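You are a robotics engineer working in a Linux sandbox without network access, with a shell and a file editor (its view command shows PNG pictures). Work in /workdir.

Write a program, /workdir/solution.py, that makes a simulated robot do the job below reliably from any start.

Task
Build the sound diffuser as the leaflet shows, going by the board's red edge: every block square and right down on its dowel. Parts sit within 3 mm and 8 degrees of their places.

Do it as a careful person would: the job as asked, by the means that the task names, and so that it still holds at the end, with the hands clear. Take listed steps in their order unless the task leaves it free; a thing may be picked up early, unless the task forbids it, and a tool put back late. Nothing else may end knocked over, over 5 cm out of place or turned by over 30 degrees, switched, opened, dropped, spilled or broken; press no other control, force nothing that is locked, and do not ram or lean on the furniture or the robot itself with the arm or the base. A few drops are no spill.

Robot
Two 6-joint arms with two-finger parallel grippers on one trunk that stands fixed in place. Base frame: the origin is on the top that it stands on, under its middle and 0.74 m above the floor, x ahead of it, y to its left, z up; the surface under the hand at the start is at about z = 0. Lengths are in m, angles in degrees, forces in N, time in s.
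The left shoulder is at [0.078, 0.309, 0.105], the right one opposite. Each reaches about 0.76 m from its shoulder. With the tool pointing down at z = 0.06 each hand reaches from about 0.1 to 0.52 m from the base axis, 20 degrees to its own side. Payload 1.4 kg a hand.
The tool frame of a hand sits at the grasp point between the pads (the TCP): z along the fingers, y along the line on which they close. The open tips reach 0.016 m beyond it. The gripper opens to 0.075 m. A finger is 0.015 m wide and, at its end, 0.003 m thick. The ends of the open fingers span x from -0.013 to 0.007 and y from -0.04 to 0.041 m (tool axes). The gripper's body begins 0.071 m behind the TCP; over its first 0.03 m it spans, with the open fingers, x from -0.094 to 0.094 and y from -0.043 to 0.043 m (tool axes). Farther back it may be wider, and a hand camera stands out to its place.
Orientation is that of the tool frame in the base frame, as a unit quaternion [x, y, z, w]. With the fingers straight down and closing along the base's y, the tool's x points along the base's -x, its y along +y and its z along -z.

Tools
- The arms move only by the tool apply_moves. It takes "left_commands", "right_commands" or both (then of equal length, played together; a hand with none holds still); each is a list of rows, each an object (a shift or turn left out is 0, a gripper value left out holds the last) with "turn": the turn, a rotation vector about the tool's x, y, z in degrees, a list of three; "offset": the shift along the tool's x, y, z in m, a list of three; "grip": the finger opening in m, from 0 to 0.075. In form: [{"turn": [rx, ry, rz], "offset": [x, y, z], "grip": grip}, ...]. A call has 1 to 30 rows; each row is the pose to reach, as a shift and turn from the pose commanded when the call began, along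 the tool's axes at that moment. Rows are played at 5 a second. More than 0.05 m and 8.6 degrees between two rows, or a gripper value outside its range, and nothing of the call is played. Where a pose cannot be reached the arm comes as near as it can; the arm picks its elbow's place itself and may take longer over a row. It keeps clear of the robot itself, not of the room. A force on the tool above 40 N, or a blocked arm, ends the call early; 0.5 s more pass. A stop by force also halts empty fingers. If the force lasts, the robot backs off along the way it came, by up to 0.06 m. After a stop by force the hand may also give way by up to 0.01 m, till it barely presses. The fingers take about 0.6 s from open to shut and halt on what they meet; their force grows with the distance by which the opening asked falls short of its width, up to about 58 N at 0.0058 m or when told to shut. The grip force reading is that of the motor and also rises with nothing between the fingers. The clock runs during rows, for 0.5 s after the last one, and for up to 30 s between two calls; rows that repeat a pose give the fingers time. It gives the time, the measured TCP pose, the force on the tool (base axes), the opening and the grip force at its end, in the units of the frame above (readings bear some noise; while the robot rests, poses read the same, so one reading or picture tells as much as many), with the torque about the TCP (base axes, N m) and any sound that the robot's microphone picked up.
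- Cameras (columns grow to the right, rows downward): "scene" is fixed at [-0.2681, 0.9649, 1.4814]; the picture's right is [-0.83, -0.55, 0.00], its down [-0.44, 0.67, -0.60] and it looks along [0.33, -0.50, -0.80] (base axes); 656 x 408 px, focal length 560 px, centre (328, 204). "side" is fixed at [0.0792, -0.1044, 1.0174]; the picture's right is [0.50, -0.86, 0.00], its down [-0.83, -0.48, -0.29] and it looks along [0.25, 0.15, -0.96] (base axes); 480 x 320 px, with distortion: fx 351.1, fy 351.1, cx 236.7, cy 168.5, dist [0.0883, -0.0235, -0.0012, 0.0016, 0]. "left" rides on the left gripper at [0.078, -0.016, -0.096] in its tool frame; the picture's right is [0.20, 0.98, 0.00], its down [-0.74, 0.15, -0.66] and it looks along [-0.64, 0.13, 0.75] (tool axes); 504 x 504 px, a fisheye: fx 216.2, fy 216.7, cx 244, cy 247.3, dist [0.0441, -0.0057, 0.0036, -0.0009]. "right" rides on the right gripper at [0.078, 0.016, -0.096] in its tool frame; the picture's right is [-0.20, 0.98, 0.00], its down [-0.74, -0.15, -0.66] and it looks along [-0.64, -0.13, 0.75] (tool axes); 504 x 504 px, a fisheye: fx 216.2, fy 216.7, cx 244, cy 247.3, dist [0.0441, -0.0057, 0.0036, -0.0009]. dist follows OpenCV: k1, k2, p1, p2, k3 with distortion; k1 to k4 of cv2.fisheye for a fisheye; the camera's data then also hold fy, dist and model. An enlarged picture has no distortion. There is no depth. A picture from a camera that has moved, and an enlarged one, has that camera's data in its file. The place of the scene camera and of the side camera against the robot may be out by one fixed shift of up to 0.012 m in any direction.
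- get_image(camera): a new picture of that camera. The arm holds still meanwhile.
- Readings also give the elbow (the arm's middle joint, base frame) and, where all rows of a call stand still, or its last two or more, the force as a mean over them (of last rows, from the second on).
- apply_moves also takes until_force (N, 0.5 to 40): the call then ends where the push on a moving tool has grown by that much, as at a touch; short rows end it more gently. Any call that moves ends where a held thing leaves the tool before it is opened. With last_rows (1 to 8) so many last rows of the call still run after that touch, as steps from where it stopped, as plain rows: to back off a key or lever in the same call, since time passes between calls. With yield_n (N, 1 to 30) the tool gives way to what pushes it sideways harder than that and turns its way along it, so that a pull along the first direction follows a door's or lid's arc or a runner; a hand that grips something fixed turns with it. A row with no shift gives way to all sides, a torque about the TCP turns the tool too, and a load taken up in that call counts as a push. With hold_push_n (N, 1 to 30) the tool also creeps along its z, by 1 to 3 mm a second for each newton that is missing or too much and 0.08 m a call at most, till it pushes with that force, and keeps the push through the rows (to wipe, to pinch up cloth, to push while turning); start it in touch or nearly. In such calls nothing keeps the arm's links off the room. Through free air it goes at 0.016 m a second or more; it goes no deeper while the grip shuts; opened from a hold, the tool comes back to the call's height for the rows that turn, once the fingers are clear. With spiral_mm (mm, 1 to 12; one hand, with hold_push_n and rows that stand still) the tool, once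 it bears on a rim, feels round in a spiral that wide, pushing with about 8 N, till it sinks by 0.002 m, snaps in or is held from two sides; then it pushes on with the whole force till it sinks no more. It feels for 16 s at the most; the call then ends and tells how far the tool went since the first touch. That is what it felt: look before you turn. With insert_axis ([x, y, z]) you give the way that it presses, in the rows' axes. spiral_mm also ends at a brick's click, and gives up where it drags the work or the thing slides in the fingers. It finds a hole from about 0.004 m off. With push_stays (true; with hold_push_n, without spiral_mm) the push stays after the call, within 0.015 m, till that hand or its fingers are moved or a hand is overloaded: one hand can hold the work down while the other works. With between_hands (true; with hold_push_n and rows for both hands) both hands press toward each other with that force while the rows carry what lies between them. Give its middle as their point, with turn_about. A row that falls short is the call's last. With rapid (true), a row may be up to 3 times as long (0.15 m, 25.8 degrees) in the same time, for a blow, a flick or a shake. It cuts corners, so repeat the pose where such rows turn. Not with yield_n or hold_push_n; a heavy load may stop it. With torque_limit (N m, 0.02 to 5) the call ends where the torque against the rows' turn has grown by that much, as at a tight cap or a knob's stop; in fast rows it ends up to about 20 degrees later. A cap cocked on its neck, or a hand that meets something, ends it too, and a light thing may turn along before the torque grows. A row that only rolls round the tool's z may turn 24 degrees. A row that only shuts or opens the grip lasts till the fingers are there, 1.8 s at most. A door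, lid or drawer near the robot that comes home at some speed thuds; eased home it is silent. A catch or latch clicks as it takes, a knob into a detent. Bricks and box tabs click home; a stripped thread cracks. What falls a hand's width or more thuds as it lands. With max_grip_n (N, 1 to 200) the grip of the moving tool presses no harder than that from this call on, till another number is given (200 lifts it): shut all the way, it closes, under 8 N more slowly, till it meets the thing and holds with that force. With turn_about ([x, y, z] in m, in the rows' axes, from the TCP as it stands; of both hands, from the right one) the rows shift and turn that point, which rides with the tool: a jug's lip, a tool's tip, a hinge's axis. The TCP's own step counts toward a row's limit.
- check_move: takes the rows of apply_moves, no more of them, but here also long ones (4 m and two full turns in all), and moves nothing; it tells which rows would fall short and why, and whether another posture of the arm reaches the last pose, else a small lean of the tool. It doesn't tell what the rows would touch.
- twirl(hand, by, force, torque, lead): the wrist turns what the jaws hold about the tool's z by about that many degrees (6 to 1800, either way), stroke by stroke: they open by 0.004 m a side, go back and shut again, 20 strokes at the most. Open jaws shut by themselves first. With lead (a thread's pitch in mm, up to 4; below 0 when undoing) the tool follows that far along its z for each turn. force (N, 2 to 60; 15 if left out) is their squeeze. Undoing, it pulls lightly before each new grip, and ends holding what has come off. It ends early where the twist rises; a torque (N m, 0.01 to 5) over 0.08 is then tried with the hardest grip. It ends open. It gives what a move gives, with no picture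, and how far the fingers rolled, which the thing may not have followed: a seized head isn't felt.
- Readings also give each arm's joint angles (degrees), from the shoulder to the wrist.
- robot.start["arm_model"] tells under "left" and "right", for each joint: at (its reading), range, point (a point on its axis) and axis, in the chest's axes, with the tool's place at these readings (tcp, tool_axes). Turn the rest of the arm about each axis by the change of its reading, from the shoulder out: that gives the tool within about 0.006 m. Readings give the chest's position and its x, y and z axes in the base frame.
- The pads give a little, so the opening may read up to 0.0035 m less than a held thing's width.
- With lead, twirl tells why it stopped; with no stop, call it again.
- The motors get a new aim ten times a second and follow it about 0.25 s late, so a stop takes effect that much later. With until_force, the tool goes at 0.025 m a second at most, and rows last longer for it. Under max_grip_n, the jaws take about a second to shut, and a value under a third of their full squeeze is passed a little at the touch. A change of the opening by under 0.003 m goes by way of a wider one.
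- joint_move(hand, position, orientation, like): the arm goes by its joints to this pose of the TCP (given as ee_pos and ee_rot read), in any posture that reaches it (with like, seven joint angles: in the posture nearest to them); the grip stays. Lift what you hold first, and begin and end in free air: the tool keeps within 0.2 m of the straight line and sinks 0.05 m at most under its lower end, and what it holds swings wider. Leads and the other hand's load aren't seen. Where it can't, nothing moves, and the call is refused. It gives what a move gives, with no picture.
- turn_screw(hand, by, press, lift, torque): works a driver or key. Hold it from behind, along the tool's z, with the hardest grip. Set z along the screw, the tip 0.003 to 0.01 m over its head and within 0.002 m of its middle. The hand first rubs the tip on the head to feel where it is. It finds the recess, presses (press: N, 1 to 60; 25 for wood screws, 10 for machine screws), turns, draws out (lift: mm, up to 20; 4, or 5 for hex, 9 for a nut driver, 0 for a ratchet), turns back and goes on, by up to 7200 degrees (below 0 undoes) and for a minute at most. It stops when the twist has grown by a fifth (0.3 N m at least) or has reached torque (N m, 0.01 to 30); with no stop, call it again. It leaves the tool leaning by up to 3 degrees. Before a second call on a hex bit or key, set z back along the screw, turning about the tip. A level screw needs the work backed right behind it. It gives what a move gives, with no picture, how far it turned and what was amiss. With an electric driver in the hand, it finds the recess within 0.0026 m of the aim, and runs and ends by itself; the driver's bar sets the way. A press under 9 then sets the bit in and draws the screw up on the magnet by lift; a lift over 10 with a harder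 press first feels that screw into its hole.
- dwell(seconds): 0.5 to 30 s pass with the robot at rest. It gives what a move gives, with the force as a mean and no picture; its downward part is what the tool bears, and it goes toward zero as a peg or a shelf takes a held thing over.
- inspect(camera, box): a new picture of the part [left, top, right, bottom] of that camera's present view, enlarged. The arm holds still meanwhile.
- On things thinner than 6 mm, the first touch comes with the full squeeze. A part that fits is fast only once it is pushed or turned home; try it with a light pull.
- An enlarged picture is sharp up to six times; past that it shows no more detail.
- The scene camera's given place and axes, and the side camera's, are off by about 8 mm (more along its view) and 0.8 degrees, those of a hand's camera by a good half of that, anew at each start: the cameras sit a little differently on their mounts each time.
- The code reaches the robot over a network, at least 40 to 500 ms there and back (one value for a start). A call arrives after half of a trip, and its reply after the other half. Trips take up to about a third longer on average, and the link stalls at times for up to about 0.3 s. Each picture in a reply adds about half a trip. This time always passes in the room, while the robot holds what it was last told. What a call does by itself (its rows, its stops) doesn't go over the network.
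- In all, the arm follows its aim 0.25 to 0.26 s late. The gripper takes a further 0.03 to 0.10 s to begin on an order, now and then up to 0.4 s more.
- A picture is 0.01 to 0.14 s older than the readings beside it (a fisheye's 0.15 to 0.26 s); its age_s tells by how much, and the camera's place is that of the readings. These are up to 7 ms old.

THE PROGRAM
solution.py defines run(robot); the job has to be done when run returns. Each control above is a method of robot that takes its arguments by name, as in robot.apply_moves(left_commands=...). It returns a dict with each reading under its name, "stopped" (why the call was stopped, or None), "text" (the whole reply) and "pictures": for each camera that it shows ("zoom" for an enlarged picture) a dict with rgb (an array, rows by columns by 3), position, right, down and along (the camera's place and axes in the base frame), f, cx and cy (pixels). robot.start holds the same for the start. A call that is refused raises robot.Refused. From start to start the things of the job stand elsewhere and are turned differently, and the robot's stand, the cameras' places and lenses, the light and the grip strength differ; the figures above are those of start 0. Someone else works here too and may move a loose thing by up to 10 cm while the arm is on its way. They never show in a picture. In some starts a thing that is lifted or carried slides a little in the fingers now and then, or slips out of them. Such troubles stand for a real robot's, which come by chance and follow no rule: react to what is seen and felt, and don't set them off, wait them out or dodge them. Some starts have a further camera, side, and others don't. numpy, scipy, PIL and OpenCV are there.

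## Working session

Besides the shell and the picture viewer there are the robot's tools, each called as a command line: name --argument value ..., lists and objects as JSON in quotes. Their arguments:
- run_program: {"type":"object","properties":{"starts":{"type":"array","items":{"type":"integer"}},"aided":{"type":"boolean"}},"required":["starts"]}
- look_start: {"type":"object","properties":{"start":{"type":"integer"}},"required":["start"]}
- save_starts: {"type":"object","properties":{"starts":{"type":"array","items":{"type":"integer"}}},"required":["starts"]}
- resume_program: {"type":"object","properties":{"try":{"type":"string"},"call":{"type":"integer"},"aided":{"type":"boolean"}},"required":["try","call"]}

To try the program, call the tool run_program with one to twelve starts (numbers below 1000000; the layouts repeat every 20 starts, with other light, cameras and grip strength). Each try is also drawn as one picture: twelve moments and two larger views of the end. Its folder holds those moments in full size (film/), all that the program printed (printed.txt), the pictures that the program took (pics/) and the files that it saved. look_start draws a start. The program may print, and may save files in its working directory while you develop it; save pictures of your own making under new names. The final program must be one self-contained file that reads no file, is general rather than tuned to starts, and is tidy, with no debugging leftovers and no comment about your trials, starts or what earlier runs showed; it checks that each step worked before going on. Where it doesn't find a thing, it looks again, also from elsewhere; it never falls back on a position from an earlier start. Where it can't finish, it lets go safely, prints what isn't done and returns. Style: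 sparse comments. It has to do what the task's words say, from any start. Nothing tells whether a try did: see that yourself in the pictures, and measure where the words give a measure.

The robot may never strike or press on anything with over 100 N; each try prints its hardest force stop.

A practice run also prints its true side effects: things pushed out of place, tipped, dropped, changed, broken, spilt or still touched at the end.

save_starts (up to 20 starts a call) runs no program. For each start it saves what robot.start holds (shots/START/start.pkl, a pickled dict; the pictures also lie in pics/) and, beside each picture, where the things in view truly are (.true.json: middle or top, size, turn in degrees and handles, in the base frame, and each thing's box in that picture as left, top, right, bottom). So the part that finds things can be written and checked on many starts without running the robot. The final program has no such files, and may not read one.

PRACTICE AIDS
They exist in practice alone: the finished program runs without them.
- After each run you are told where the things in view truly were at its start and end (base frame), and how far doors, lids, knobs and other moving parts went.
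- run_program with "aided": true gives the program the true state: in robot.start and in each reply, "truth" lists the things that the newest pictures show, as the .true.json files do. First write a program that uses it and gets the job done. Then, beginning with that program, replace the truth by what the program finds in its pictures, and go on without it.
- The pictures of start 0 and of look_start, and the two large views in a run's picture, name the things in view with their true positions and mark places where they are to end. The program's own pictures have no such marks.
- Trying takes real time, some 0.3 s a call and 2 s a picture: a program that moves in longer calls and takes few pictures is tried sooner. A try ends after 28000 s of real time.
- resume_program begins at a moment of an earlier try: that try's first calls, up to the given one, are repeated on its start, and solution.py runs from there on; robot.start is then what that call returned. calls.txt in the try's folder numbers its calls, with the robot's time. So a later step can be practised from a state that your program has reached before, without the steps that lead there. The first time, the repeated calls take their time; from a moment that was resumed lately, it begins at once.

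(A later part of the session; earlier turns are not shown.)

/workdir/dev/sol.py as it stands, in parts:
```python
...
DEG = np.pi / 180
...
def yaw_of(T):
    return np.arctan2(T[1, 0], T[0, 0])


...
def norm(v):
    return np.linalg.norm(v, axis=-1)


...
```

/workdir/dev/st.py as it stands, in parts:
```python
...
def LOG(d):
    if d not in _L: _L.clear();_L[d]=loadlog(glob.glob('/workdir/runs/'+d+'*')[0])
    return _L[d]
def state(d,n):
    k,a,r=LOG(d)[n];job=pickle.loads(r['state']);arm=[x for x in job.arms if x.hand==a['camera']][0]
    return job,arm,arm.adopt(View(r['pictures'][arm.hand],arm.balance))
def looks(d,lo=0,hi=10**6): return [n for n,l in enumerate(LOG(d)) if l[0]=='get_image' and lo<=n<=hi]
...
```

```bash
cd /workdir; cp solution.py dev/solution_v1.py; for d in runs/021*; do echo $d; cat $d/printed.txt | head -5; done; ls runs/021_start100 runs/021_start100/film; grep -n -B3 -A25 "medium" runs/020_start65/dbg.txt | grep -v "^--" | sed -n 1,140p | cut -c1-170
```

```text
runs/021_start100
runs/021_start101
runs/021_start102
runs/021_start103
runs/021_start104
runs/021_start105
runs/021_start100:
calls.txt
film
film.png
pics
printed.txt
solution.py

runs/021_start100/film:
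00_0s.png
01_25s.png
02_58s.png
03_118s.png
04_147s.png
05_184s.png
06_233s.png
07_289s.png
08_369s.png
09_489s.png
10_611s.png
11_729s.png
147-    home     [-0.2 -0.4 -0.4] [-0.2  0.1 -0.1] [ 0.5 -0.7 13. ]
148-    board 0.96/407 [-0.3 -0.3  0.8 -0.1 -0.  -0.1]
149-    placed 0.99/69 [-0.1 -0.2 -0.5 -0.4 -0.   0.3]
150:right medium [ 0.29  -0.214  0.033] 2 20 (5, 1) 15 20 merit 0.94 friction 3.9 call 213
151-    block 0.76 1.00/76 [-1.5  0.2 -0.3]
152-    gripped 0.0372 [-0.2  0.  -0.4 -0.1 -0.1  0.2]
153:HOOK drop medium row 3 call 220
154-    STOP right hook: left the tool
155-  TROUBLE Trouble('the arm was stopped on its way') call 222
156-  stock 18 [] 0
157-    hole 1 -0.02 0.68 0.26
158-    hole 1 -0.01 0.82 0.22
159-    hole 1 -0.02 0.86 0.21
160-    doubt -1.88
161:right medium [ 0.295 -0.209  0.032] 3 20 (5, 1) 15 20 merit 0.94 friction 3.2 call 230
162-    block 0.59 1.00/77 [-1.6  0.7  0.8]
163-    hole 1 0.01 0.67 0.14
164-    doubt -1.8
165-    gripped 0.0372 [-0.5  0.6 -0.1  0.1 -0.2  0.3]
166-    board 0.99/316 [ 0.2  0.4  1.5  0.2 -0.1 -0.3]
167-    load 1.00/62 [-0.8 -0.3  1.2 -0.1  0.4  0.1]
168-    hover    [-0.1  0.1 57.7] [-0.1  0.6  0. ] [-3.8 -7.5 -3.7]
169-    rim      [ 0.8  0.1 32.5] [0.1 0.  0.1] [4.8 5.5 2. ]
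170-    between  [ 0.1 -0.4 18.2] [0.  0.1 0.1] [-0.9 -2.4 -2.1]
171-    board 0.99/317 [ 0.5 -0.2  0.4  0.  -0.1 -0. ]
172-    load 1.00/61 [-0.   0.   0.  -0.   0.2  0. ]
173-    dowel    [ 0.6  0.4 17.5] [0.2 0.3 0. ] [-0.9 -2.4 -2.1]
174-    home     [-1.  -0.1 -0.8] [0.1 0.1 0.1] [3.3 4.9 7.3]
175-    board 0.99/314 [-1.3 -1.4 -0.4 -0.1  0.   0.2]
176-    placed 1.00/81 [ 0.2 -0.2 -0.2 -0.  -0.4 -0.3]
177:left medium [ 0.359 -0.062  0.032] -1 25 (0, 2) 15 25 merit 0.87 friction 2.2 call 245
178-    block 0.66 1.00/81 [ 0.3 -0.5 -0.8]
179-    gripped 0.0372 [-0.3  0.1 -0.4 -0.  -0.2 -0.1]
180:HOOK drop medium row 5 call 252
181-    STOP left hook: left the tool
182-  TROUBLE Trouble('the arm was stopped on its way') call 254
183-    board 0.98/361 [ 0.6  2.  -0.2  0.2 -0.2 -0.1]
184-    block 0.37 0.61/49 [-0.2 -2.1 -1.1]
185-  absent long [ 0.362 -0.138  0.045]
186-  stock 16 [1, 2] 3
187:  fallen medium 0.72 (0.96, 134, array([ 0.357, -0.081,  0.023]), array([-0.07, -1.  ,  0.01]))
188-  fallen long 0.24 (0.14, 141, array([ 0.327, -0.074,  0.112]), array([ 0.  , -0.33,  0.95]))
189-    hole -1 0.39 0.82 0.38
190-    hole -1 0.36 0.64 0.33
191-    doubt -1.23
192-  stock 17 [2] 4
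193-  fallen long 0.28 (0.24, 55, array([ 0.393, -0.078,  0.074]), array([ 0.04, -0.27, -0.96]))
194-  stock 18 [] 0
195-    doubt -0.3
196-    board 0.98/384 [ 0.4 -0.2 -0.5  0.2 -0.1 -0. ]
197-    board 0.97/358 [-0.1 -0.5 -0.2  0.1 -0.  -0. ]
198-    placed 0.99/47 [ 0.5 -0.2  0.2 -0.  -0.1  0. ]
199-    placed 0.98/58 [-0.3 -0.6  0.  -0.   0.  -0.3]
200-    placed 1.00/37 [ 0.5 -0.4 -0.1 -0.  -0.   0.4]
201-    placed 0.94/49 [ 0.4 -0.3 -0.2 -0.  -0.1 -0.2]
202-    placed 0.93/45 [-0.3 -0.2 -0.3 -0.1  0.  -0.5]
203-    placed 0.97/43 [ 0.3 -0.1  0.2 -0.  -0.1 -0.6]
204:right medium [ 0.357 -0.081  0.023] 86 19 [0.19  0.04  0.021] 69 20 merit 0.30 friction 4.1 call 280
205-    block 0.61 0.97/36 [-0.4 -1.1  1.9]
206-    doubt -0.74
207-    gripped 0.0372 [-0.1  0.3  0.1 -0.1  0.1 -0.1]
208-    load 0.96/75 [-0.3  0.1 -0.1 -0.  -0.3 -0. ]
209-    down [-0.7  0.2 -1.5] [0.4 0.7 9.3]
210:right medium [0.189 0.04  0.021] 69 48 [0.19 0.04 0.03] -31 -42 merit 0.58 friction 3.3 call 292
211-    block 0.76 1.00/78 [ 2.5  1.7 -1.1]
212-    hole 1 0.03 0.88 0.13
213-    doubt -1.13
214-    gripped 0.0372 [ 0.6  0.1  0.2 -0.   0.1  0.1]
215-    load 1.00/39 [-1.9  0.3 -0.5  0.  -0.   0.1]
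216-    down [-3.1  2.1  0.8] [ 0.2 -0.9  6.5]
217:left medium [0.187 0.042 0.031] -31 20 (0, 2) 15 20 merit 0.94 friction 3.0 call 303
218-    block 0.60 1.00/71 [ 3.5 -0.6 -3.9]
219-    hole 1 0.02 0.66 0.15
220-    doubt -1.28
221-    gripped 0.0372 [-0.3  0.5 -0.8 -0.3  0.   0.2]
222-    board 0.97/278 [ 0.3 -0.2  0.1  0.2 -0.   0.1]
223-    load 1.00/62 [-1.1 -0.   1.1  0.2 -0.2  0. ]
224-    hover    [ 1.3 -0.3 60.5] [-0.2 -0.6 -0.2] [ 1.  -0.7  0. ]
225-    rim      [-0.1 -0.5 33.6] [ 0.1 -0.1 -0.1] [2.3 0.4 0.7]
226-    between  [ 0.2 -0.4 19.7] [ 0.1 -0.  -0.1] [0.4 0.1 0.6]
227-    board 0.98/342 [ 0.8 -0.3 -0.1  0.   0.1 -0.2]
228-    load 0.99/62 [-0.1 -0.  -0.1  0.1 -0.1  0. ]
229-    dowel    [-0.2 -0.2 19.7] [ 0.2 -0.2  0. ] [0.4 0.1 0.6]
230-    STOP left stopped in row 7 (left hand): the force on the tool changed by as much as was asked; the commanded pose now lies on the row's line, as far along as the 
231-    touch    [ 0.7  1.  -0.1] [-0.2  0.1  0. ] [1.1 0.  2.5]
232-    home     [ 0.6 -0.1 -0.3] [-0.2  0.3 -0.1] [ 1.   1.3 12.6]
233-    board 0.97/315 [ 0.   0.1  0.7  0.  -0.   0. ]
234-    placed 1.00/78 [-0.5  0.3 -0.4 -0.   0.4 -0.1]
235:left medium [0.372 0.499 0.032] -4 20 (2, 0) 15 20 merit 0.93 friction 2.6 call 320
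236-    block 0.57 0.97/77 [-0.2 -0.9 -0.1]
237-    gripped 0.0372 [-0.4 -0.1  0.5  0.1 -0.1 -0.1]
238-HOOK board [-0.016 -0.001  0.   ] -5 326
239-    board 0.30/369 [ 1.5  0.6  3.2  0.2  0.5 -0.1]
240-    board again 0.99/350 [ 0.2 16.   0.3  0.2  0.   4.8]
241-    load 1.00/65 [-0.2  0.1  0.9  0.1  0.2  0. ]
242-    hover    [-16.9  -0.1  58. ] [ 0.3  0.7 -5.3] [ 1.  -0.6  0.7]
243-    rim      [-0.9  0.6 34.1] [-0.2 -0.2 -0.2] [0.1 0.  1.4]
244-    between  [ 0.5  0.1 19.3] [-0.  -0.3  0.1] [-1.5  0.8  0.4]
245-    board 0.98/368 [ 0.8  0.4 -0.3 -0.   0.1  0. ]
246-    load 0.97/65 [-0.1  0.  -0.1  0.1  0.2  0. ]
247-    dowel    [-0.7  0.4 19.7] [ 0.1 -0.1 -0. ] [-1.5  0.8  0.4]
248-    STOP left stopped in row 7 (left hand): the force on the tool changed by as much as was asked; the commanded pose now lies on the row's line, as far along as the 
249-    touch    [ 0.2 -0.4  0.5] [-0.2 -0.3  0. ] [-0.8  0.4  0.3]
250-    home     [-0.  -0.3  0. ] [-0.  -0.2 -0. ] [-0.6  0.1 14.7]
251-    board 0.96/402 [-0.7 -0.8  0.7 -0.  -0.  -0. ]
252-    placed 1.00/84 [ 0.3 -0.5  0.7  0.1  0.2 -0.1]
253:left medium [0.367 0.566 0.032] -1 20 (4, 2) 15 20 merit 0.92 friction 2.2 call 336
254-    block 0.57 0.99/78 [2.8 5.  0.6]
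255-    gripped 0.0372 [-0.4 -0.9 -0.1 -0.1 -0.2  0.1]
256-    board 0.98/439 [-0.2 -0.3  0.4 -0.   0.1  0.1]
257-    load 1.00/64 [ 0.5  0.3  0.7  0.1  0.4 -0.1]
258-    hover    [-2.   0.3 83.3] [ 0.1  0.8 -0.7] [ 3.6 -1.9  0.5]
259-    rim      [-0.1  0.  58.9] [-0.2 -0.   0.1] [ 2.8 -1.4  0.5]
260-    between  [-0.2 -1.  20.7] [-0.4 -0.2 -0. ] [ 0.2 -1.   1.5]
261-    board 0.95/512 [ 0.9 -0.2 -0.1 -0.   0.1 -0.1]
262-    load 1.00/64 [-0.2 -0.1  0.1  0.   0.2 -0. ]
263-    dowel    [-0.1 -0.9 18.8] [ 0.1 -0.1  0. ] [-1.9  1.3 -0.2]
264-    home     [ 1.4  1.1 -0.4] [-0.1 -0.6  0.1] [ 2.  -2.6  9.6]
265-    board 0.96/465 [-0.3 -0.4  0.4 -0.  -0.   0.1]
266-    placed 0.95/83 [ 0.5 -0.7 -0.4  0.  -0.4 -0.5]
267-right long [ 0.363 -0.209  0.045] 1 25 (5, 0) 15 25 merit 0.89 friction 2.8 call 354
268-    block 0.61 0.99/83 [-0.8  0.2 -0.1]
269-    gripped 0.0372 [-0.5 -0.6 -0.  -0.   0.1  0.1]
270-    board 0.97/376 [ 0.6  2.3  1.3  0.1  0.1 -0.3]
271-    load 0.99/72 [-0.4 -0.2  1.5 -0.1  0.2  0. ]
272-    hover    [-2.4 -0.7 83.1] [0.1 0.4 0.1] [3.1 6.8 2.2]
273-    rim      [-0.5  0.  58.9] [-0.  -0.1  0. ] [4.5 7.  3. ]
274-    between  [ 0.2 -0.6 19. ] [-0.1 -0.1  0. ] [2.3 5.  1.6]
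275-    board 0.96/358 [-0.3 -0.8 -0.2 -0.1  0.   0. ]
276-    load 0.95/72 [ 0.2 -0.1 -0.  -0.1  0.1  0.1]
277-    dowel    [ 0.1 -0.8 17.5] [-0.3 -0.   0.1] [3.2 5.8 0.9]
278-    home     [ 0.1 -0.4  0.1] [ 0.1 -0.1 -0. ] [1.  2.7 8.2]
```

View /workdir/runs/021_start105/film.png

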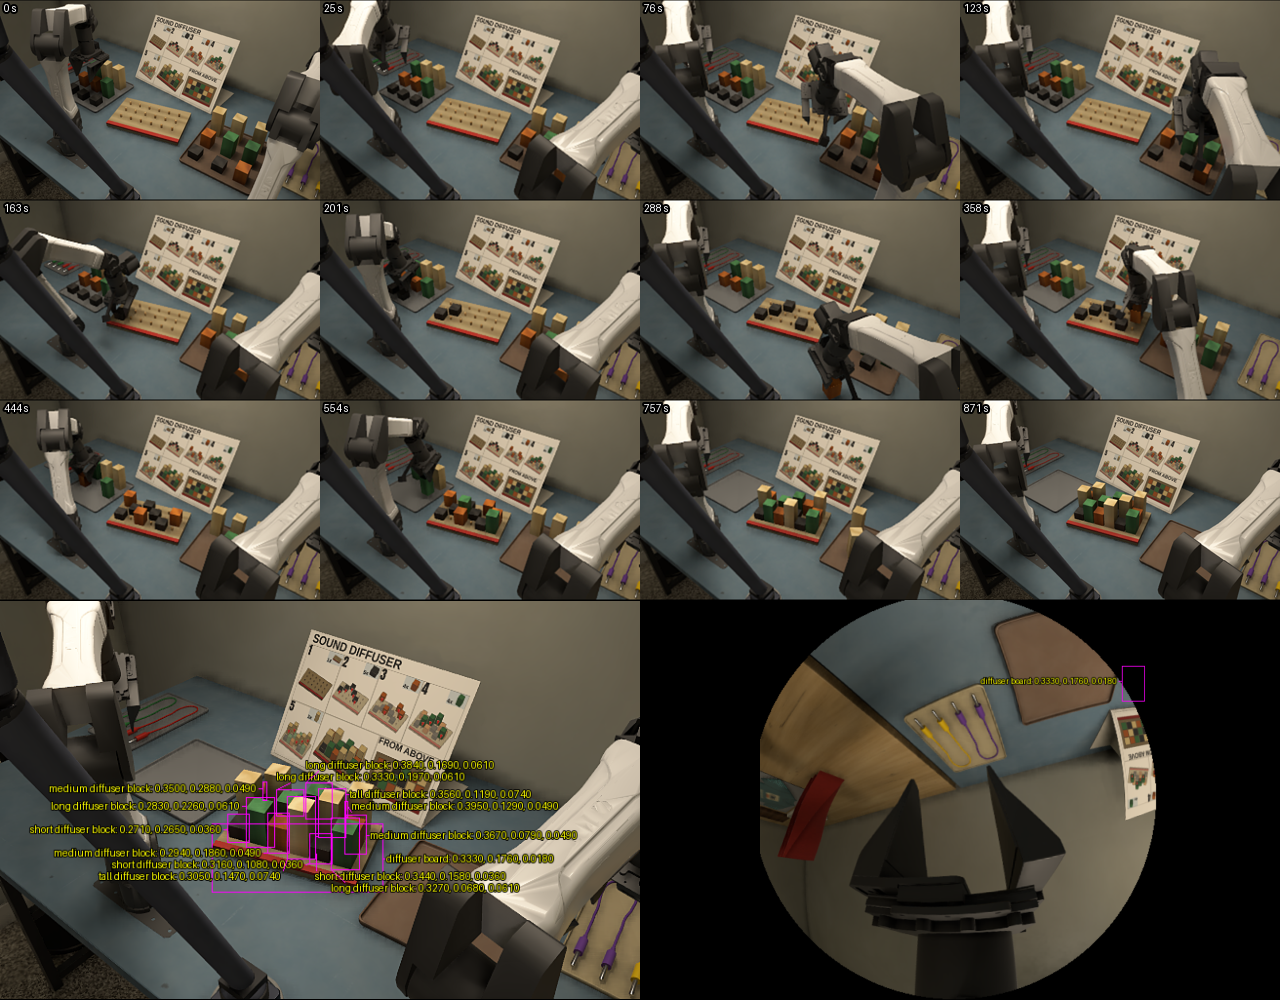

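```bash
cd /workdir; cat dev/st.py dev/tr.py; sed -n '278,$p' runs/020_start65/dbg.txt | cut -c1-130 | grep -v "^    block\|gripped\|doubt\|hole" | tail -60; cat > dev/h1.py <<'E'
from st import *
L=LOG(sys.argv[1]);p=np.array(eval(sys.argv[2]));last=None
for n,(k,a,r) in enumerate(L):
    for t in r.get('truth') or []:
        if 'block' in t['name'] and norm(np.array(t['centre'][:2])-p)<.012:
            v=round(t['yaw'],1)
            if last is None or abs(v-last)>.4: print(n,k,t['name'],t['centre'],v)
            last=v
E
cd dev; python3 h1.py 020_start65 "(.367,.08)"
```

```text
import sys; sys.path.insert(0,'/workdir/dev')
from sol import *
import sol,pickle,glob,time
from rec import loadlog
np.set_printoptions(precision=1,suppress=True,linewidth=200)
_L={}
def LOG(d):
    if d not in _L: _L.clear();_L[d]=loadlog(glob.glob('/workdir/runs/'+d+'*')[0])
    return _L[d]
def state(d,n):
    k,a,r=LOG(d)[n];job=pickle.loads(r['state']);arm=[x for x in job.arms if x.hand==a['camera']][0]
    return job,arm,arm.adopt(View(r['pictures'][arm.hand],arm.balance))
def looks(d,lo=0,hi=10**6): return [n for n,l in enumerate(LOG(d)) if l[0]=='get_image' and lo<=n<=hi]
def draw(view,sets,box=(110,20,390,300),z=1.6,gain=1.4):
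    l,t,r,b=box
    im=cv2.resize(np.clip(view.rgb[t:b,l:r,::-1]*gain,0,255).astype(np.uint8),None,fx=z,fy=z,interpolation=cv2.INTER_CUBIC)
    for m,c in zip(sets,((0,255,255),(255,0,255),(255,255,0),(0,0,255),(255,255,255))):
        for u in view.project(m[:,:3]): cv2.circle(im,tuple((((u-[l,t]+.5)*z-.5)*8).astype(int)),5,c,-1,cv2.LINE_AA,3)
    return im[::-1,::-1]
def save(ims,cols=3):
    ims=list(ims)+[0*ims[0]]*(-len(ims)%cols if len(ims)>cols else 0)
    cv2.imwrite('/workdir/v/m.png',np.vstack([np.hstack(ims[i:i+cols]) for i in range(0,len(ims),cols)]))
from st import *
d=sys.argv[1];lo,hi=map(int,sys.argv[2:4]);prev=None
for n,(k,a,r) in enumerate(LOG(d)):
    tr=r.get('truth')
    if lo<=n<=hi:
        h='right' if 'right_commands' in a or a.get('camera')=='right' else 'left'
        if h+'_ee_pos' in r: print(n,h[0],len(a.get(h+'_commands',[])),r['t'],(np.array(r[h+'_ee_pos'])*1e3).round(),r[h+'_gripper_width'],r[h+'_finger_force'],r[h+'_force'],(r['stopped'] or '')[:70],[l for l in r['text'].split('\n') if 'thud' in l or 'heard' in l] or '')
        else: print(n,k,[(t['name'][:5],t['centre'],t['yaw']) for t in tr or [] if prev is not None and not any(norm(np.subtract(t['centre'],p))<.0015 for p in prev)])
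    if tr: prev=(prev or [])+[t['centre'] for t in tr]
    load 0.92/75 [ 0.   0.1 -0.   0.2  0.   0. ]
    dowel    [ 0.5  0.3 19.4] [ 0.4 -0.1 -0.2] [ 1.2 -1.1  1.2]
    home     [0.5 0.3 0.3] [0.1 0.1 0.1] [-1.   0.3  9.5]
    board 0.75/552 [ 0.5 -1.   0.9 -0.   0.  -0.2]
    placed 0.93/70 [ 0.1 -0.1 -0.2 -0.3  0.   0.3]
    board 0.94/606 [-1.3  0.9  0.1  0.1 -0.   0. ]
    board 0.91/550 [-0.5 -0.1  0.4  0.3  0.1  0.2]
    placed 0.89/34 [ 0.5 -0.4 -0.3  0.   0.  -0.9]
    placed 0.95/58 [-0.5 -0.7 -0.6 -0.  -0.  -0.4]
    placed 0.99/82 [ 0.2 -0.3  0.8 -0.1 -0.1  0. ]
    placed 1.00/53 [ 0.1 -0.1  0.3  0.  -0.2 -0.4]
    placed 0.94/59 [-0.1 -0.5 -0.1 -0.1 -0.  13.4]
    placed 1.00/30 [-0.1  0.   0.2 -0.1  0.  -0.1]
    placed 0.95/43 [-0.3 -0.1  0.3 -0.1 -0.  -0.5]
    placed 0.98/66 [ 0.1 -0.2  0.7 -0.1  0.  -0.1]
    placed 0.99/77 [-0.2 -0.8  0.7  0.1 -0.1 -0.2]
    placed 0.98/40 [-0.2  0.3  0.6 -0.1  0.1 -0.2]
right long [0.331 0.066 0.061] 29 38 (5, 0) 15 38 merit 0.70 friction 3.7 call 543
HOOK board [0.006 0.027 0.   ] -1 550
    board 0.07/433 [-1.8  5.  -3.8 -0.  -0.3  0.1]
    board again 0.89/447 [ 24.1 -11.9   2.    0.2   0.2   0.8]
    load 0.97/80 [-1.4 -0.2  1.4  0.2  0.3  0.1]
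    hover    [  1.6  26.1 131.8] [-0.5  0.8 -0.8] [3.3 6.4 4.1]
    rim      [  0.1   0.1 108.4] [-0.2 -0.  -0.5] [2.6 6.1 2.2]
    STOP right stopped in row 15 (right hand): the force on the tool changed by as much as was asked; the commanded pose now lies 
    between  [ 2.9  0.  53.5] [ 0.  -1.2  0.1] [-4.3 -5.6 -0.9]
    board 0.93/440 [ 2.3  0.6 -1.1 -0.2 -0.  -0.3]
    load 1.00/53 [-0.2  0.1 -0.1 -0.  -0.   0. ]
    board 0.87/438 [-0.6  0.6  1.2  0.1  0.1  0. ]
    load 0.97/80 [ 0.  -0.1  0.1  0.1  0.1  0.1]
    hover    [ -0.7   0.7 132.4] [ 0.5  0.8 -0.1] [-1.8 -3.9 -3.2]
    rim      [ -0.5  -0.9 107.9] [-0.1  0.3 -0.2] [2.1 3.9 1.7]
    STOP right stopped in row 16 (right hand): the force on the tool changed by as much as was asked; the commanded pose now lies 
    between  [ 2.1 -1.  54.2] [ 0.  -1.1  0.1] [-2.5 -3.8  0.9]
    board 0.93/432 [ 0.9 -0.1 -0.6  0.  -0.1 -0. ]
    load 1.00/53 [ 0.  -0.  -0.3  0.  -0.   0. ]
    board 0.89/426 [-2.4 -1.2  1.2  0.1  0.1  0.3]
    load 0.98/53 [-0.3  0.1  0.3  0.1  0.   0. ]
    hover    [  1.   -1.2 132.2] [ 0.1  0.2 -0.5] [-1.4 -3.4 -3. ]
    rim      [ -0.4  -0.  107.2] [-0.2  0.5 -0.3] [1.4 4.6 2. ]
    between  [-0.6  0.2 19.6] [-0.   0.2  0. ] [0.3 0.7 0.9]
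    board 0.94/385 [ 0.8 -0.2 -0.1  0.4  0.1  0. ]
    load 1.00/53 [-0.2  0.1  0.1 -0.2  0.  -0. ]
    dowel    [-0.2  0.5 16.9] [ 0.2  0.2 -0. ] [1.9 4.  0.2]
    home     [ 2.9 -0.1  0.4] [-0.2 -0.7 -0. ] [0.  1.4 6. ]
    board 0.91/457 [ 0.2  1.2  2.2  0.1  0.1 -0.1]
    placed 1.00/95 [ 0.   0.  -0.1 -0.1 -0.3 -0.2]
    board 0.96/600 [ 0.3 -2.1  0.2  0.1 -0.  -0.1]
    board 0.96/557 [-1.3  0.6  0.3  0.2  0.1  0.5]
    placed 0.90/35 [ 1.2 -1.3 -0.1  0.1  0.1 -0.7]
    placed 0.94/49 [-1.1 -0.5 -0.3 -0.  -0.  -0.7]
    placed 0.97/82 [-0.1 -1.2  0.9 -0.1 -0.1 -0.2]
    placed 1.00/53 [ 0.1  0.   0.2  0.  -0.2  0.1]
    placed 0.97/56 [ 0.3 -0.1 -0.1 -0.  -0.1  0. ]
    placed 0.97/31 [ 0.1  0.   0.2 -0.1  0.   1.8]
    placed 1.00/43 [-1.2  0.6  0.5 -0.1 -0.1 -1. ]
    placed 0.93/66 [-0.3  0.2  0.9 -0.1 -0.  -0.5]
    placed 0.99/77 [-0.2 -0.8  0.8  0.1 -0.1 -0.1]
    placed 1.00/29 [ 0.3 -0.1 -0.7 -0.  -0.1  1.7]
    placed 0.93/39 [-0.7  1.   0.9 -0.1  0.  -0.4]
237 apply_moves medium diffuser block [0.366, 0.08, 0.106] -74.0
431 apply_moves medium diffuser block [0.366, 0.082, 0.05] -73.0
432 apply_moves medium diffuser block [0.366, 0.082, 0.051] -51.0
434 apply_moves medium diffuser block [0.366, 0.079, 0.049] -55.0
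441 apply_moves medium diffuser block [0.366, 0.079, 0.049] -56.0
444 apply_moves medium diffuser block [0.366, 0.08, 0.049] -58.0
445 apply_moves medium diffuser block [0.366, 0.08, 0.049] -59.0
446 apply_moves medium diffuser block [0.366, 0.08, 0.049] -63.0
534 apply_moves medium diffuser block [0.366, 0.079, 0.049] -64.0
555 get_image medium diffuser block [0.367, 0.08, 0.049] -65.0
563 apply_moves medium diffuser block [0.367, 0.08, 0.049] -66.0
567 apply_moves medium diffuser block [0.367, 0.08, 0.049] -67.0
```

```bash
cd /workdir/dev; python3 tr.py 020_start65 420 450 | cut -c1-220; grep -n "call 4[0-9][0-9]" ../runs/020_start65/dbg.txt | cut -c1-150; awk '/call 4[12][0-9]$/{f=1} f{print; c++} c>42{exit}' ../runs/020_start65/dbg.txt | cut -c1-150
```

```text
420 r 11 696.5 [ 434. -204.  148.] 0.0562 0.0 [-1.0, -0.7, 1.4]  
421 get_image []
422 r 1 697.6 [ 436. -203.  133.] 0.0562 0.1 [2.5, 0.9, 1.8]  
423 r 6 699.4 [ 436. -203.   95.] 0.0562 0.0 [3.4, 1.3, 1.9]  
424 r 1 700.9 [ 435. -203.   94.] 0.0372 53.8 [0.8, 0.7, 0.9]  
425 r 2 701.9 [ 434. -203.  112.] 0.0372 53.9 [-0.9, -1.6, -3.8]  
426 r 18 706.2 [404.  92. 199.] 0.0372 54.2 [-4.8, -7.6, -5.5]  
427 get_image []
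428 r 4 708.6 [369.  43. 172.] 0.0372 53.4 [3.4, 5.6, 1.8]  
429 r 9 711.0 [368.  44. 133.] 0.0372 53.7 [0.4, 0.1, 0.6]  
430 get_image []
431 r 4 713.5 [399.  68. 128.] 0.0372 54.2 [-4.0, -12.3, -2.1]  
432 r 1 714.3 [408.  79. 133.] 0.0372 53.8 [-3.3, -13.8, -3.1]  
433 r 1 715.1 [408.  80. 133.] 0.0372 54.0 [1.8, -9.0, -1.2]  
434 r 7 717.1 [407. 103. 126.] 0.0374 54.1 [0.0, -6.9, 14.3]  
435 r 5 718.7 [403. 122. 190.] 0.0374 54.3 [-4.5, -5.2, -4.8]  
436 r 4 720.1 [401. 105. 201.] 0.0374 53.8 [-2.9, -3.8, -3.2]  
437 get_image []
438 r 2 722.4 [406.  99. 173.] 0.0374 53.6 [1.6, 1.6, 2.0]  
439 r 1 723.2 [406.  96. 173.] 0.0374 53.9 [2.9, 3.6, 1.3]  
440 r 1 724.0 [406.  94. 174.] 0.0374 54.1 [-3.0, -5.4, -3.8]  
441 r 9 726.4 [406.  94. 133.] 0.0374 54.2 [3.0, 3.6, 0.2]  
442 get_image []
443 r 1 728.2 [405.  95. 134.] 0.0374 54.0 [2.2, 1.7, -0.3]  
444 r 1 729.0 [405.  96. 132.] 0.0374 54.2 [2.1, 2.9, 0.0]  
445 r 1 729.8 [404.  96. 132.] 0.0374 53.9 [-1.2, -1.8, -1.1]  
446 r 7 731.7 [404.  95. 114.] 0.0374 54.2 [1.5, 3.4, 5.7]  
447 r 1 733.2 [403.  94. 112.] 0.0504 0.1 [0.5, 1.1, 1.6]  
448 r 4 734.6 [403.  94. 162.] 0.0504 0.1 [-2.3, -3.8, -1.7]  
449 get_image []
450 r 20 740.3 [ 261. -356.  231.] 0.0504 0.1 [0.1, 1.8, -0.3]  
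311:left long [0.442 0.565 0.044] -5 25 (1, 0) 15 25 merit 0.70 friction 3.3 call 402
327:right tall [ 0.436 -0.208  0.058] 6 38 (5, 2) 15 38 merit 0.77 friction 4.2 call 418
355:left tall [0.444 0.428 0.057] -4 25 (0, 1) 14 25 merit 0.91 friction 3.3 call 449
371:left tall [0.441 0.494 0.056] 0 30 (3, 0) -75 30 merit 0.83 friction 2.7 call 467
385:right tall [ 0.433 -0.133  0.058] 0 20 [ 0.33  -0.1    0.054] 37 20 merit 0.62 friction 5.0 call 482
391:left tall [ 0.329 -0.101  0.058] -53 30 (1, 2) 15 30 merit 0.72 friction 2.9 call 494
right tall [ 0.436 -0.208  0.058] 6 38 (5, 2) 15 38 merit 0.77 friction 4.2 call 418
    block 0.59 1.00/92 [-0.7  0.5 -0. ]
    gripped 0.0372 [-0.1 -0.1  0.2  0.2  0.   0.1]
    board 0.07/365 [-3.7 -0.1  0.7 -0.   0.4 -0.6]
    board again 0.97/263 [ 36.7 -47.8  -0.5   0.4   0.2  -0.3]
    load 0.95/90 [ 0.3 -0.4  1.3 -0.1  0.1  0.1]
    hover    [-2.3 -2.6 84.5] [0.1 0.7 0.2] [-4.8 -7.6 -5.5]
    rim      [ 1.3  0.2 59.2] [ 0.  -0.1  0. ] [3.4 5.6 1.8]
    between  [ 1.2 -0.3 20. ] [-0.2 -0.1 -0. ] [0.4 0.1 0.6]
    board 0.07/390 [ 0.   2.1 -0.9 -0.  -0.  -0.7]
    board again 0.83/354 [-38.2  47.5   1.1  -0.1  -0.3  -0. ]
    load 1.00/69 [-0.1  0.1 -0.  -0.  -0.  -0. ]
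    dowel    [  7.4 -21.2  18.1] [-4.4 -0.4 -0.2] [ 1.8 -9.  -1.2]
    home     [ 8.6 11.7 11.3] [ 1.3 -2.9 -0.7] [ 0.  -6.9 14.3]
    board 0.75/295 [0.6 2.8 1.6 0.3 0.1 0. ]
    board again 0.75/295 [0.6 2.8 1.6 0.3 0.1 0. ]
    load 0.75/90 [-3.6 -0.6 -1.1 -0.6  0.4 -0. ]
    load again 0.99/77 0.39 [-3.2 -0.5  0.8 -0.6  3.9  0.1]
    hover    [-11.6  17.4  87.1] [4.2 3.2 0.2] [-2.9 -3.8 -3.2]
    rim      [ 0.7  1.2 60. ] [ 0.4 -0.4 -0.2] [-3.  -5.4 -3.8]
    between  [ 0.2  0.1 18.8] [ 0.1  0.  -0.2] [3.  3.6 0.2]
    board 0.67/379 [-0.9 -2.6  0.3 -0.3 -0.   0.3]
    board again 0.68/385 [-0.9 -2.5  0.2 -0.3 -0.2  0.1]
    load 0.98/44 [ 0.3  0.   0.  -0.1 -0.   0. ]
    dowel    [ 0.8  0.1 17. ] [-0.2  0.   0.2] [-1.2 -1.8 -1.1]
    home     [ 0.9 -0.5 -0.5] [-0.2 -0.5  0.1] [1.5 3.4 5.7]
    board 0.75/308 [-0.2  0.7 -1.2  0.3 -0.2 -0.5]
    placed 0.97/59 [ 0.3 -0.2  0.2  0.1 -0.3  0.7]
left tall [0.444 0.428 0.057] -4 25 (0, 1) 14 25 merit 0.91 friction 3.3 call 449
    block 0.62 0.95/83 [-1.7 -3.4 -0.2]
    gripped 0.0372 [-0.7 -0.3  0.4 -0.1  0.1  0.1]
    board 0.88/433 [ 1.  -1.1 -0.1  0.2  0.1  0.7]
    load 0.97/79 [ 0.8  0.2  1.   0.2  0.3 -0. ]
    hover    [  1.9   0.7 108.5] [ 0.1  0.2 -1. ] [ 0.3  0.4 -0.5]
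    rim      [-1.3 -0.1 83.8] [ 0.2  0.1 -0.5] [2.1 0.  1.8]
    between  [-0.6 -0.1 18.6] [-0.1 -0.   0.1] [ 0.9 -1.1  0.6]
    board 0.88/508 [-0.4  1.2  0.2  0.2  0.1  0.3]
    load 0.98/64 [ 0.3  0.1 -0.2  0.2  0.2  0. ]
    dowel    [-0.6  0.5 17.3] [-0.1  0.1  0.1] [ 2.4 -0.3 -0.1]
    STOP left stopped in row 7 (left hand): the force on the tool changed by as much as was asked; the commanded pose now lies on the row's line, as f
    touch    [ 0.8  0.5 -0.1] [-0.2 -0.3  0.2] [ 1.7 -0.4  0.8]
    home     [ 1.4 -0.3 -0.9] [ 0.1 -0.4  0. ] [-0.5  0.7 11.9]
    board 0.88/495 [ 0.6 -0.9  0.2 -0.1 -0.  -0.1]
```

```bash
cd /workdir/dev; cat hooks.py; sed -n 305,334p ../runs/020_start65/dbg.txt | cut -c1-150; cat > h2.py <<'E'
from st import *
d=sys.argv[1];L=LOG(d)
for n in looks(d,*map(int,sys.argv[2:4])):
    job,arm,view=state(d,n)
    print(n,arm.hand,(job.board[:3,3]*1e3),round(yaw_of(job.board)/DEG,1),[(t['centre'],t['yaw']) for t in L[n][2].get('truth') or [] if 'board' in t['name']])
E
python3 h2.py 020_start65 400 460
```

```text
import numpy as np,sol,copy
def install(spec,r):
    seed=int(np.asarray(r.start['pictures']['left']['rgb'],np.int64).sum());rng=np.random.default_rng(seed)
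    base=type(r).__getattr__(r,'apply_moves');S={'armed':False,'n':0,'k':0}
    pick=sol.Job.pick
    def pick2(s,m):
        pick(s,m);S['k']+=1
        S['armed']=bool(m.cell) and rng.random()<spec.get('p',(0,)*4)[m.block.kind] and S['n']<spec.get('max',5)
        if m.cell and rng.random()<spec.get('board',0):
            d=sol.rot_z(rng.uniform(0,7))[:,0]*rng.uniform(.005,.05);a=rng.uniform(-.1,.1);print('HOOK board',d.round(3),round(a/sol.DEG),r.n)
            s.board=sol.pose(p=d)@s.board@sol.pose(sol.rot_z(a))
            for b in s.placed().values(): b.T=s.board@b.on_board
    sol.Job.pick=pick2
    def moves(**k):
        key=[x for x in k if 'commands' in x][0];rows=copy.deepcopy(k[key])
        if not S['armed']: return base(**k)
        S['armed']=False;S['n']+=1;at=min(int(rng.integers(*spec.get('rows',(1,5)))),len(rows)-2);rows=rows[:at+4]
        for x in rows[at:]: x['grip']=.046
        print('HOOK drop',sol.NAMES[r.job.active.load.kind],'row',at,'call',r.n)
        base(**{key:rows});o=dict(base(**{key:[{'grip':0.}]}));o['stopped']='hook: left the tool';return o
    r.apply_moves=moves
    board 0.95/382 [ 0.6  0.5  0.  -0.  -0.   0.2]
    load 0.94/55 [-0.2 -0.1  0.1  0.1 -0.   0. ]
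    dowel    [-0.6  0.4 19.8] [ 0.3  0.1 -0.5] [ 0.6 -0.1  0.6]
    home     [ 0.6 -0.4 -0.3] [ 0.4 -0.2 -0.3] [4.1 0.3 9. ]
    board 0.95/363 [-0.4 -0.5  0.5 -0.   0.  -0.1]
    placed 0.92/66 [ 0.3 -0.2 -0.3 -0.  -0.1 -0.6]
left long [0.442 0.565 0.044] -5 25 (1, 0) 15 25 merit 0.70 friction 3.3 call 402
    block 0.61 0.94/81 [2.4 3.9 0.6]
    gripped 0.0372 [-0.1 -0.5  0.6 -0.1  0.2  0. ]
    board 0.95/431 [-1.2  0.7 -0.1  0.2  0.1  0.1]
    load 0.97/76 [ 0.  -0.7  0.9  0.3  0.   0. ]
    hover    [ -2.9  -0.9 108. ] [ 1.  -0.3 -0.6] [ 1.2 -0.1  1.4]
    rim      [-0.9  0.7 83.8] [ 0.2 -0.1 -0.1] [ 2.3 -1.1  1.8]
    between  [ 1.1  0.8 18.6] [-0.3  0.1 -0.1] [ 1.9 -1.4  1.1]
    board 0.97/460 [0.3 0.3 0.2 0.1 0.  0.1]
    load 0.96/76 [-0.1  0.4  0.1  0.1  0.   0.1]
    dowel    [-0.1 -0.  18.7] [-0.1 -0.  -0.2] [ 1.9 -1.4  1.1]
    STOP left stopped in row 7 (left hand): the force on the tool changed by as much as was asked; the commanded pose now lies on the row's line, as f
    touch    [1.5 0.7 0.1] [-0.3  0.1 -0. ] [-2.9  1.4  0.6]
    home     [ 1.2  0.2 -0.6] [-0.4 -0.1 -0.2] [-3.5  2.1 12.2]
    board 0.97/464 [ 0.4 -0.5  0.1  0.   0.  -0.1]
    placed 0.99/85 [ 0.1  0.2  0.  -0.3 -0.   0.6]
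right tall [ 0.436 -0.208  0.058] 6 38 (5, 2) 15 38 merit 0.77 friction 4.2 call 418
    block 0.59 1.00/92 [-0.7  0.5 -0. ]
    gripped 0.0372 [-0.1 -0.1  0.2  0.2  0.   0.1]
    board 0.07/365 [-3.7 -0.1  0.7 -0.   0.4 -0.6]
    board again 0.97/263 [ 36.7 -47.8  -0.5   0.4   0.2  -0.3]
    load 0.95/90 [ 0.3 -0.4  1.3 -0.1  0.1  0.1]
    hover    [-2.3 -2.6 84.5] [0.1 0.7 0.2] [-4.8 -7.6 -5.5]
    rim      [ 1.3  0.2 59.2] [ 0.  -0.1  0. ] [3.4 5.6 1.8]
402 left [338.2 172.2   0. ] -75.0 [([0.333, 0.176, 0.018], -74.0)]
404 left [337.6 172.5   0. ] -75.0 [([0.333, 0.176, 0.018], -74.0)]
410 left [337.6 172.5   0. ] -75.0 [([0.333, 0.176, 0.018], -74.0)]
413 left [338.  173.9   0. ] -74.9 [([0.333, 0.176, 0.018], -74.0)]
418 left [338.3 173.6   0. ] -74.9 [([0.333, 0.176, 0.018], -74.0)]
421 right [338.  173.1   0. ] -75.0 [([0.333, 0.176, 0.018], -74.0)]
427 right [338.  173.1   0. ] -75.0 [([0.333, 0.176, 0.018], -74.0)]
430 right [301.3 125.3   0. ] -75.3 [([0.333, 0.176, 0.018], -74.0)]
437 right [337.5 174.4   0. ] -75.3 [([0.333, 0.177, 0.018], -74.0)]
442 right [340.3 174.5   0. ] -75.3 [([0.333, 0.177, 0.018], -74.0)]
449 right [337.7 174.8   0. ] -75.2 [([0.333, 0.177, 0.018], -74.0)]
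452 left [338.4 175.1   0. ] -75.7 [([0.333, 0.177, 0.018], -74.0)]
458 left [338.4 175.1   0. ] -75.7 [([0.333, 0.177, 0.018], -74.0)]
```

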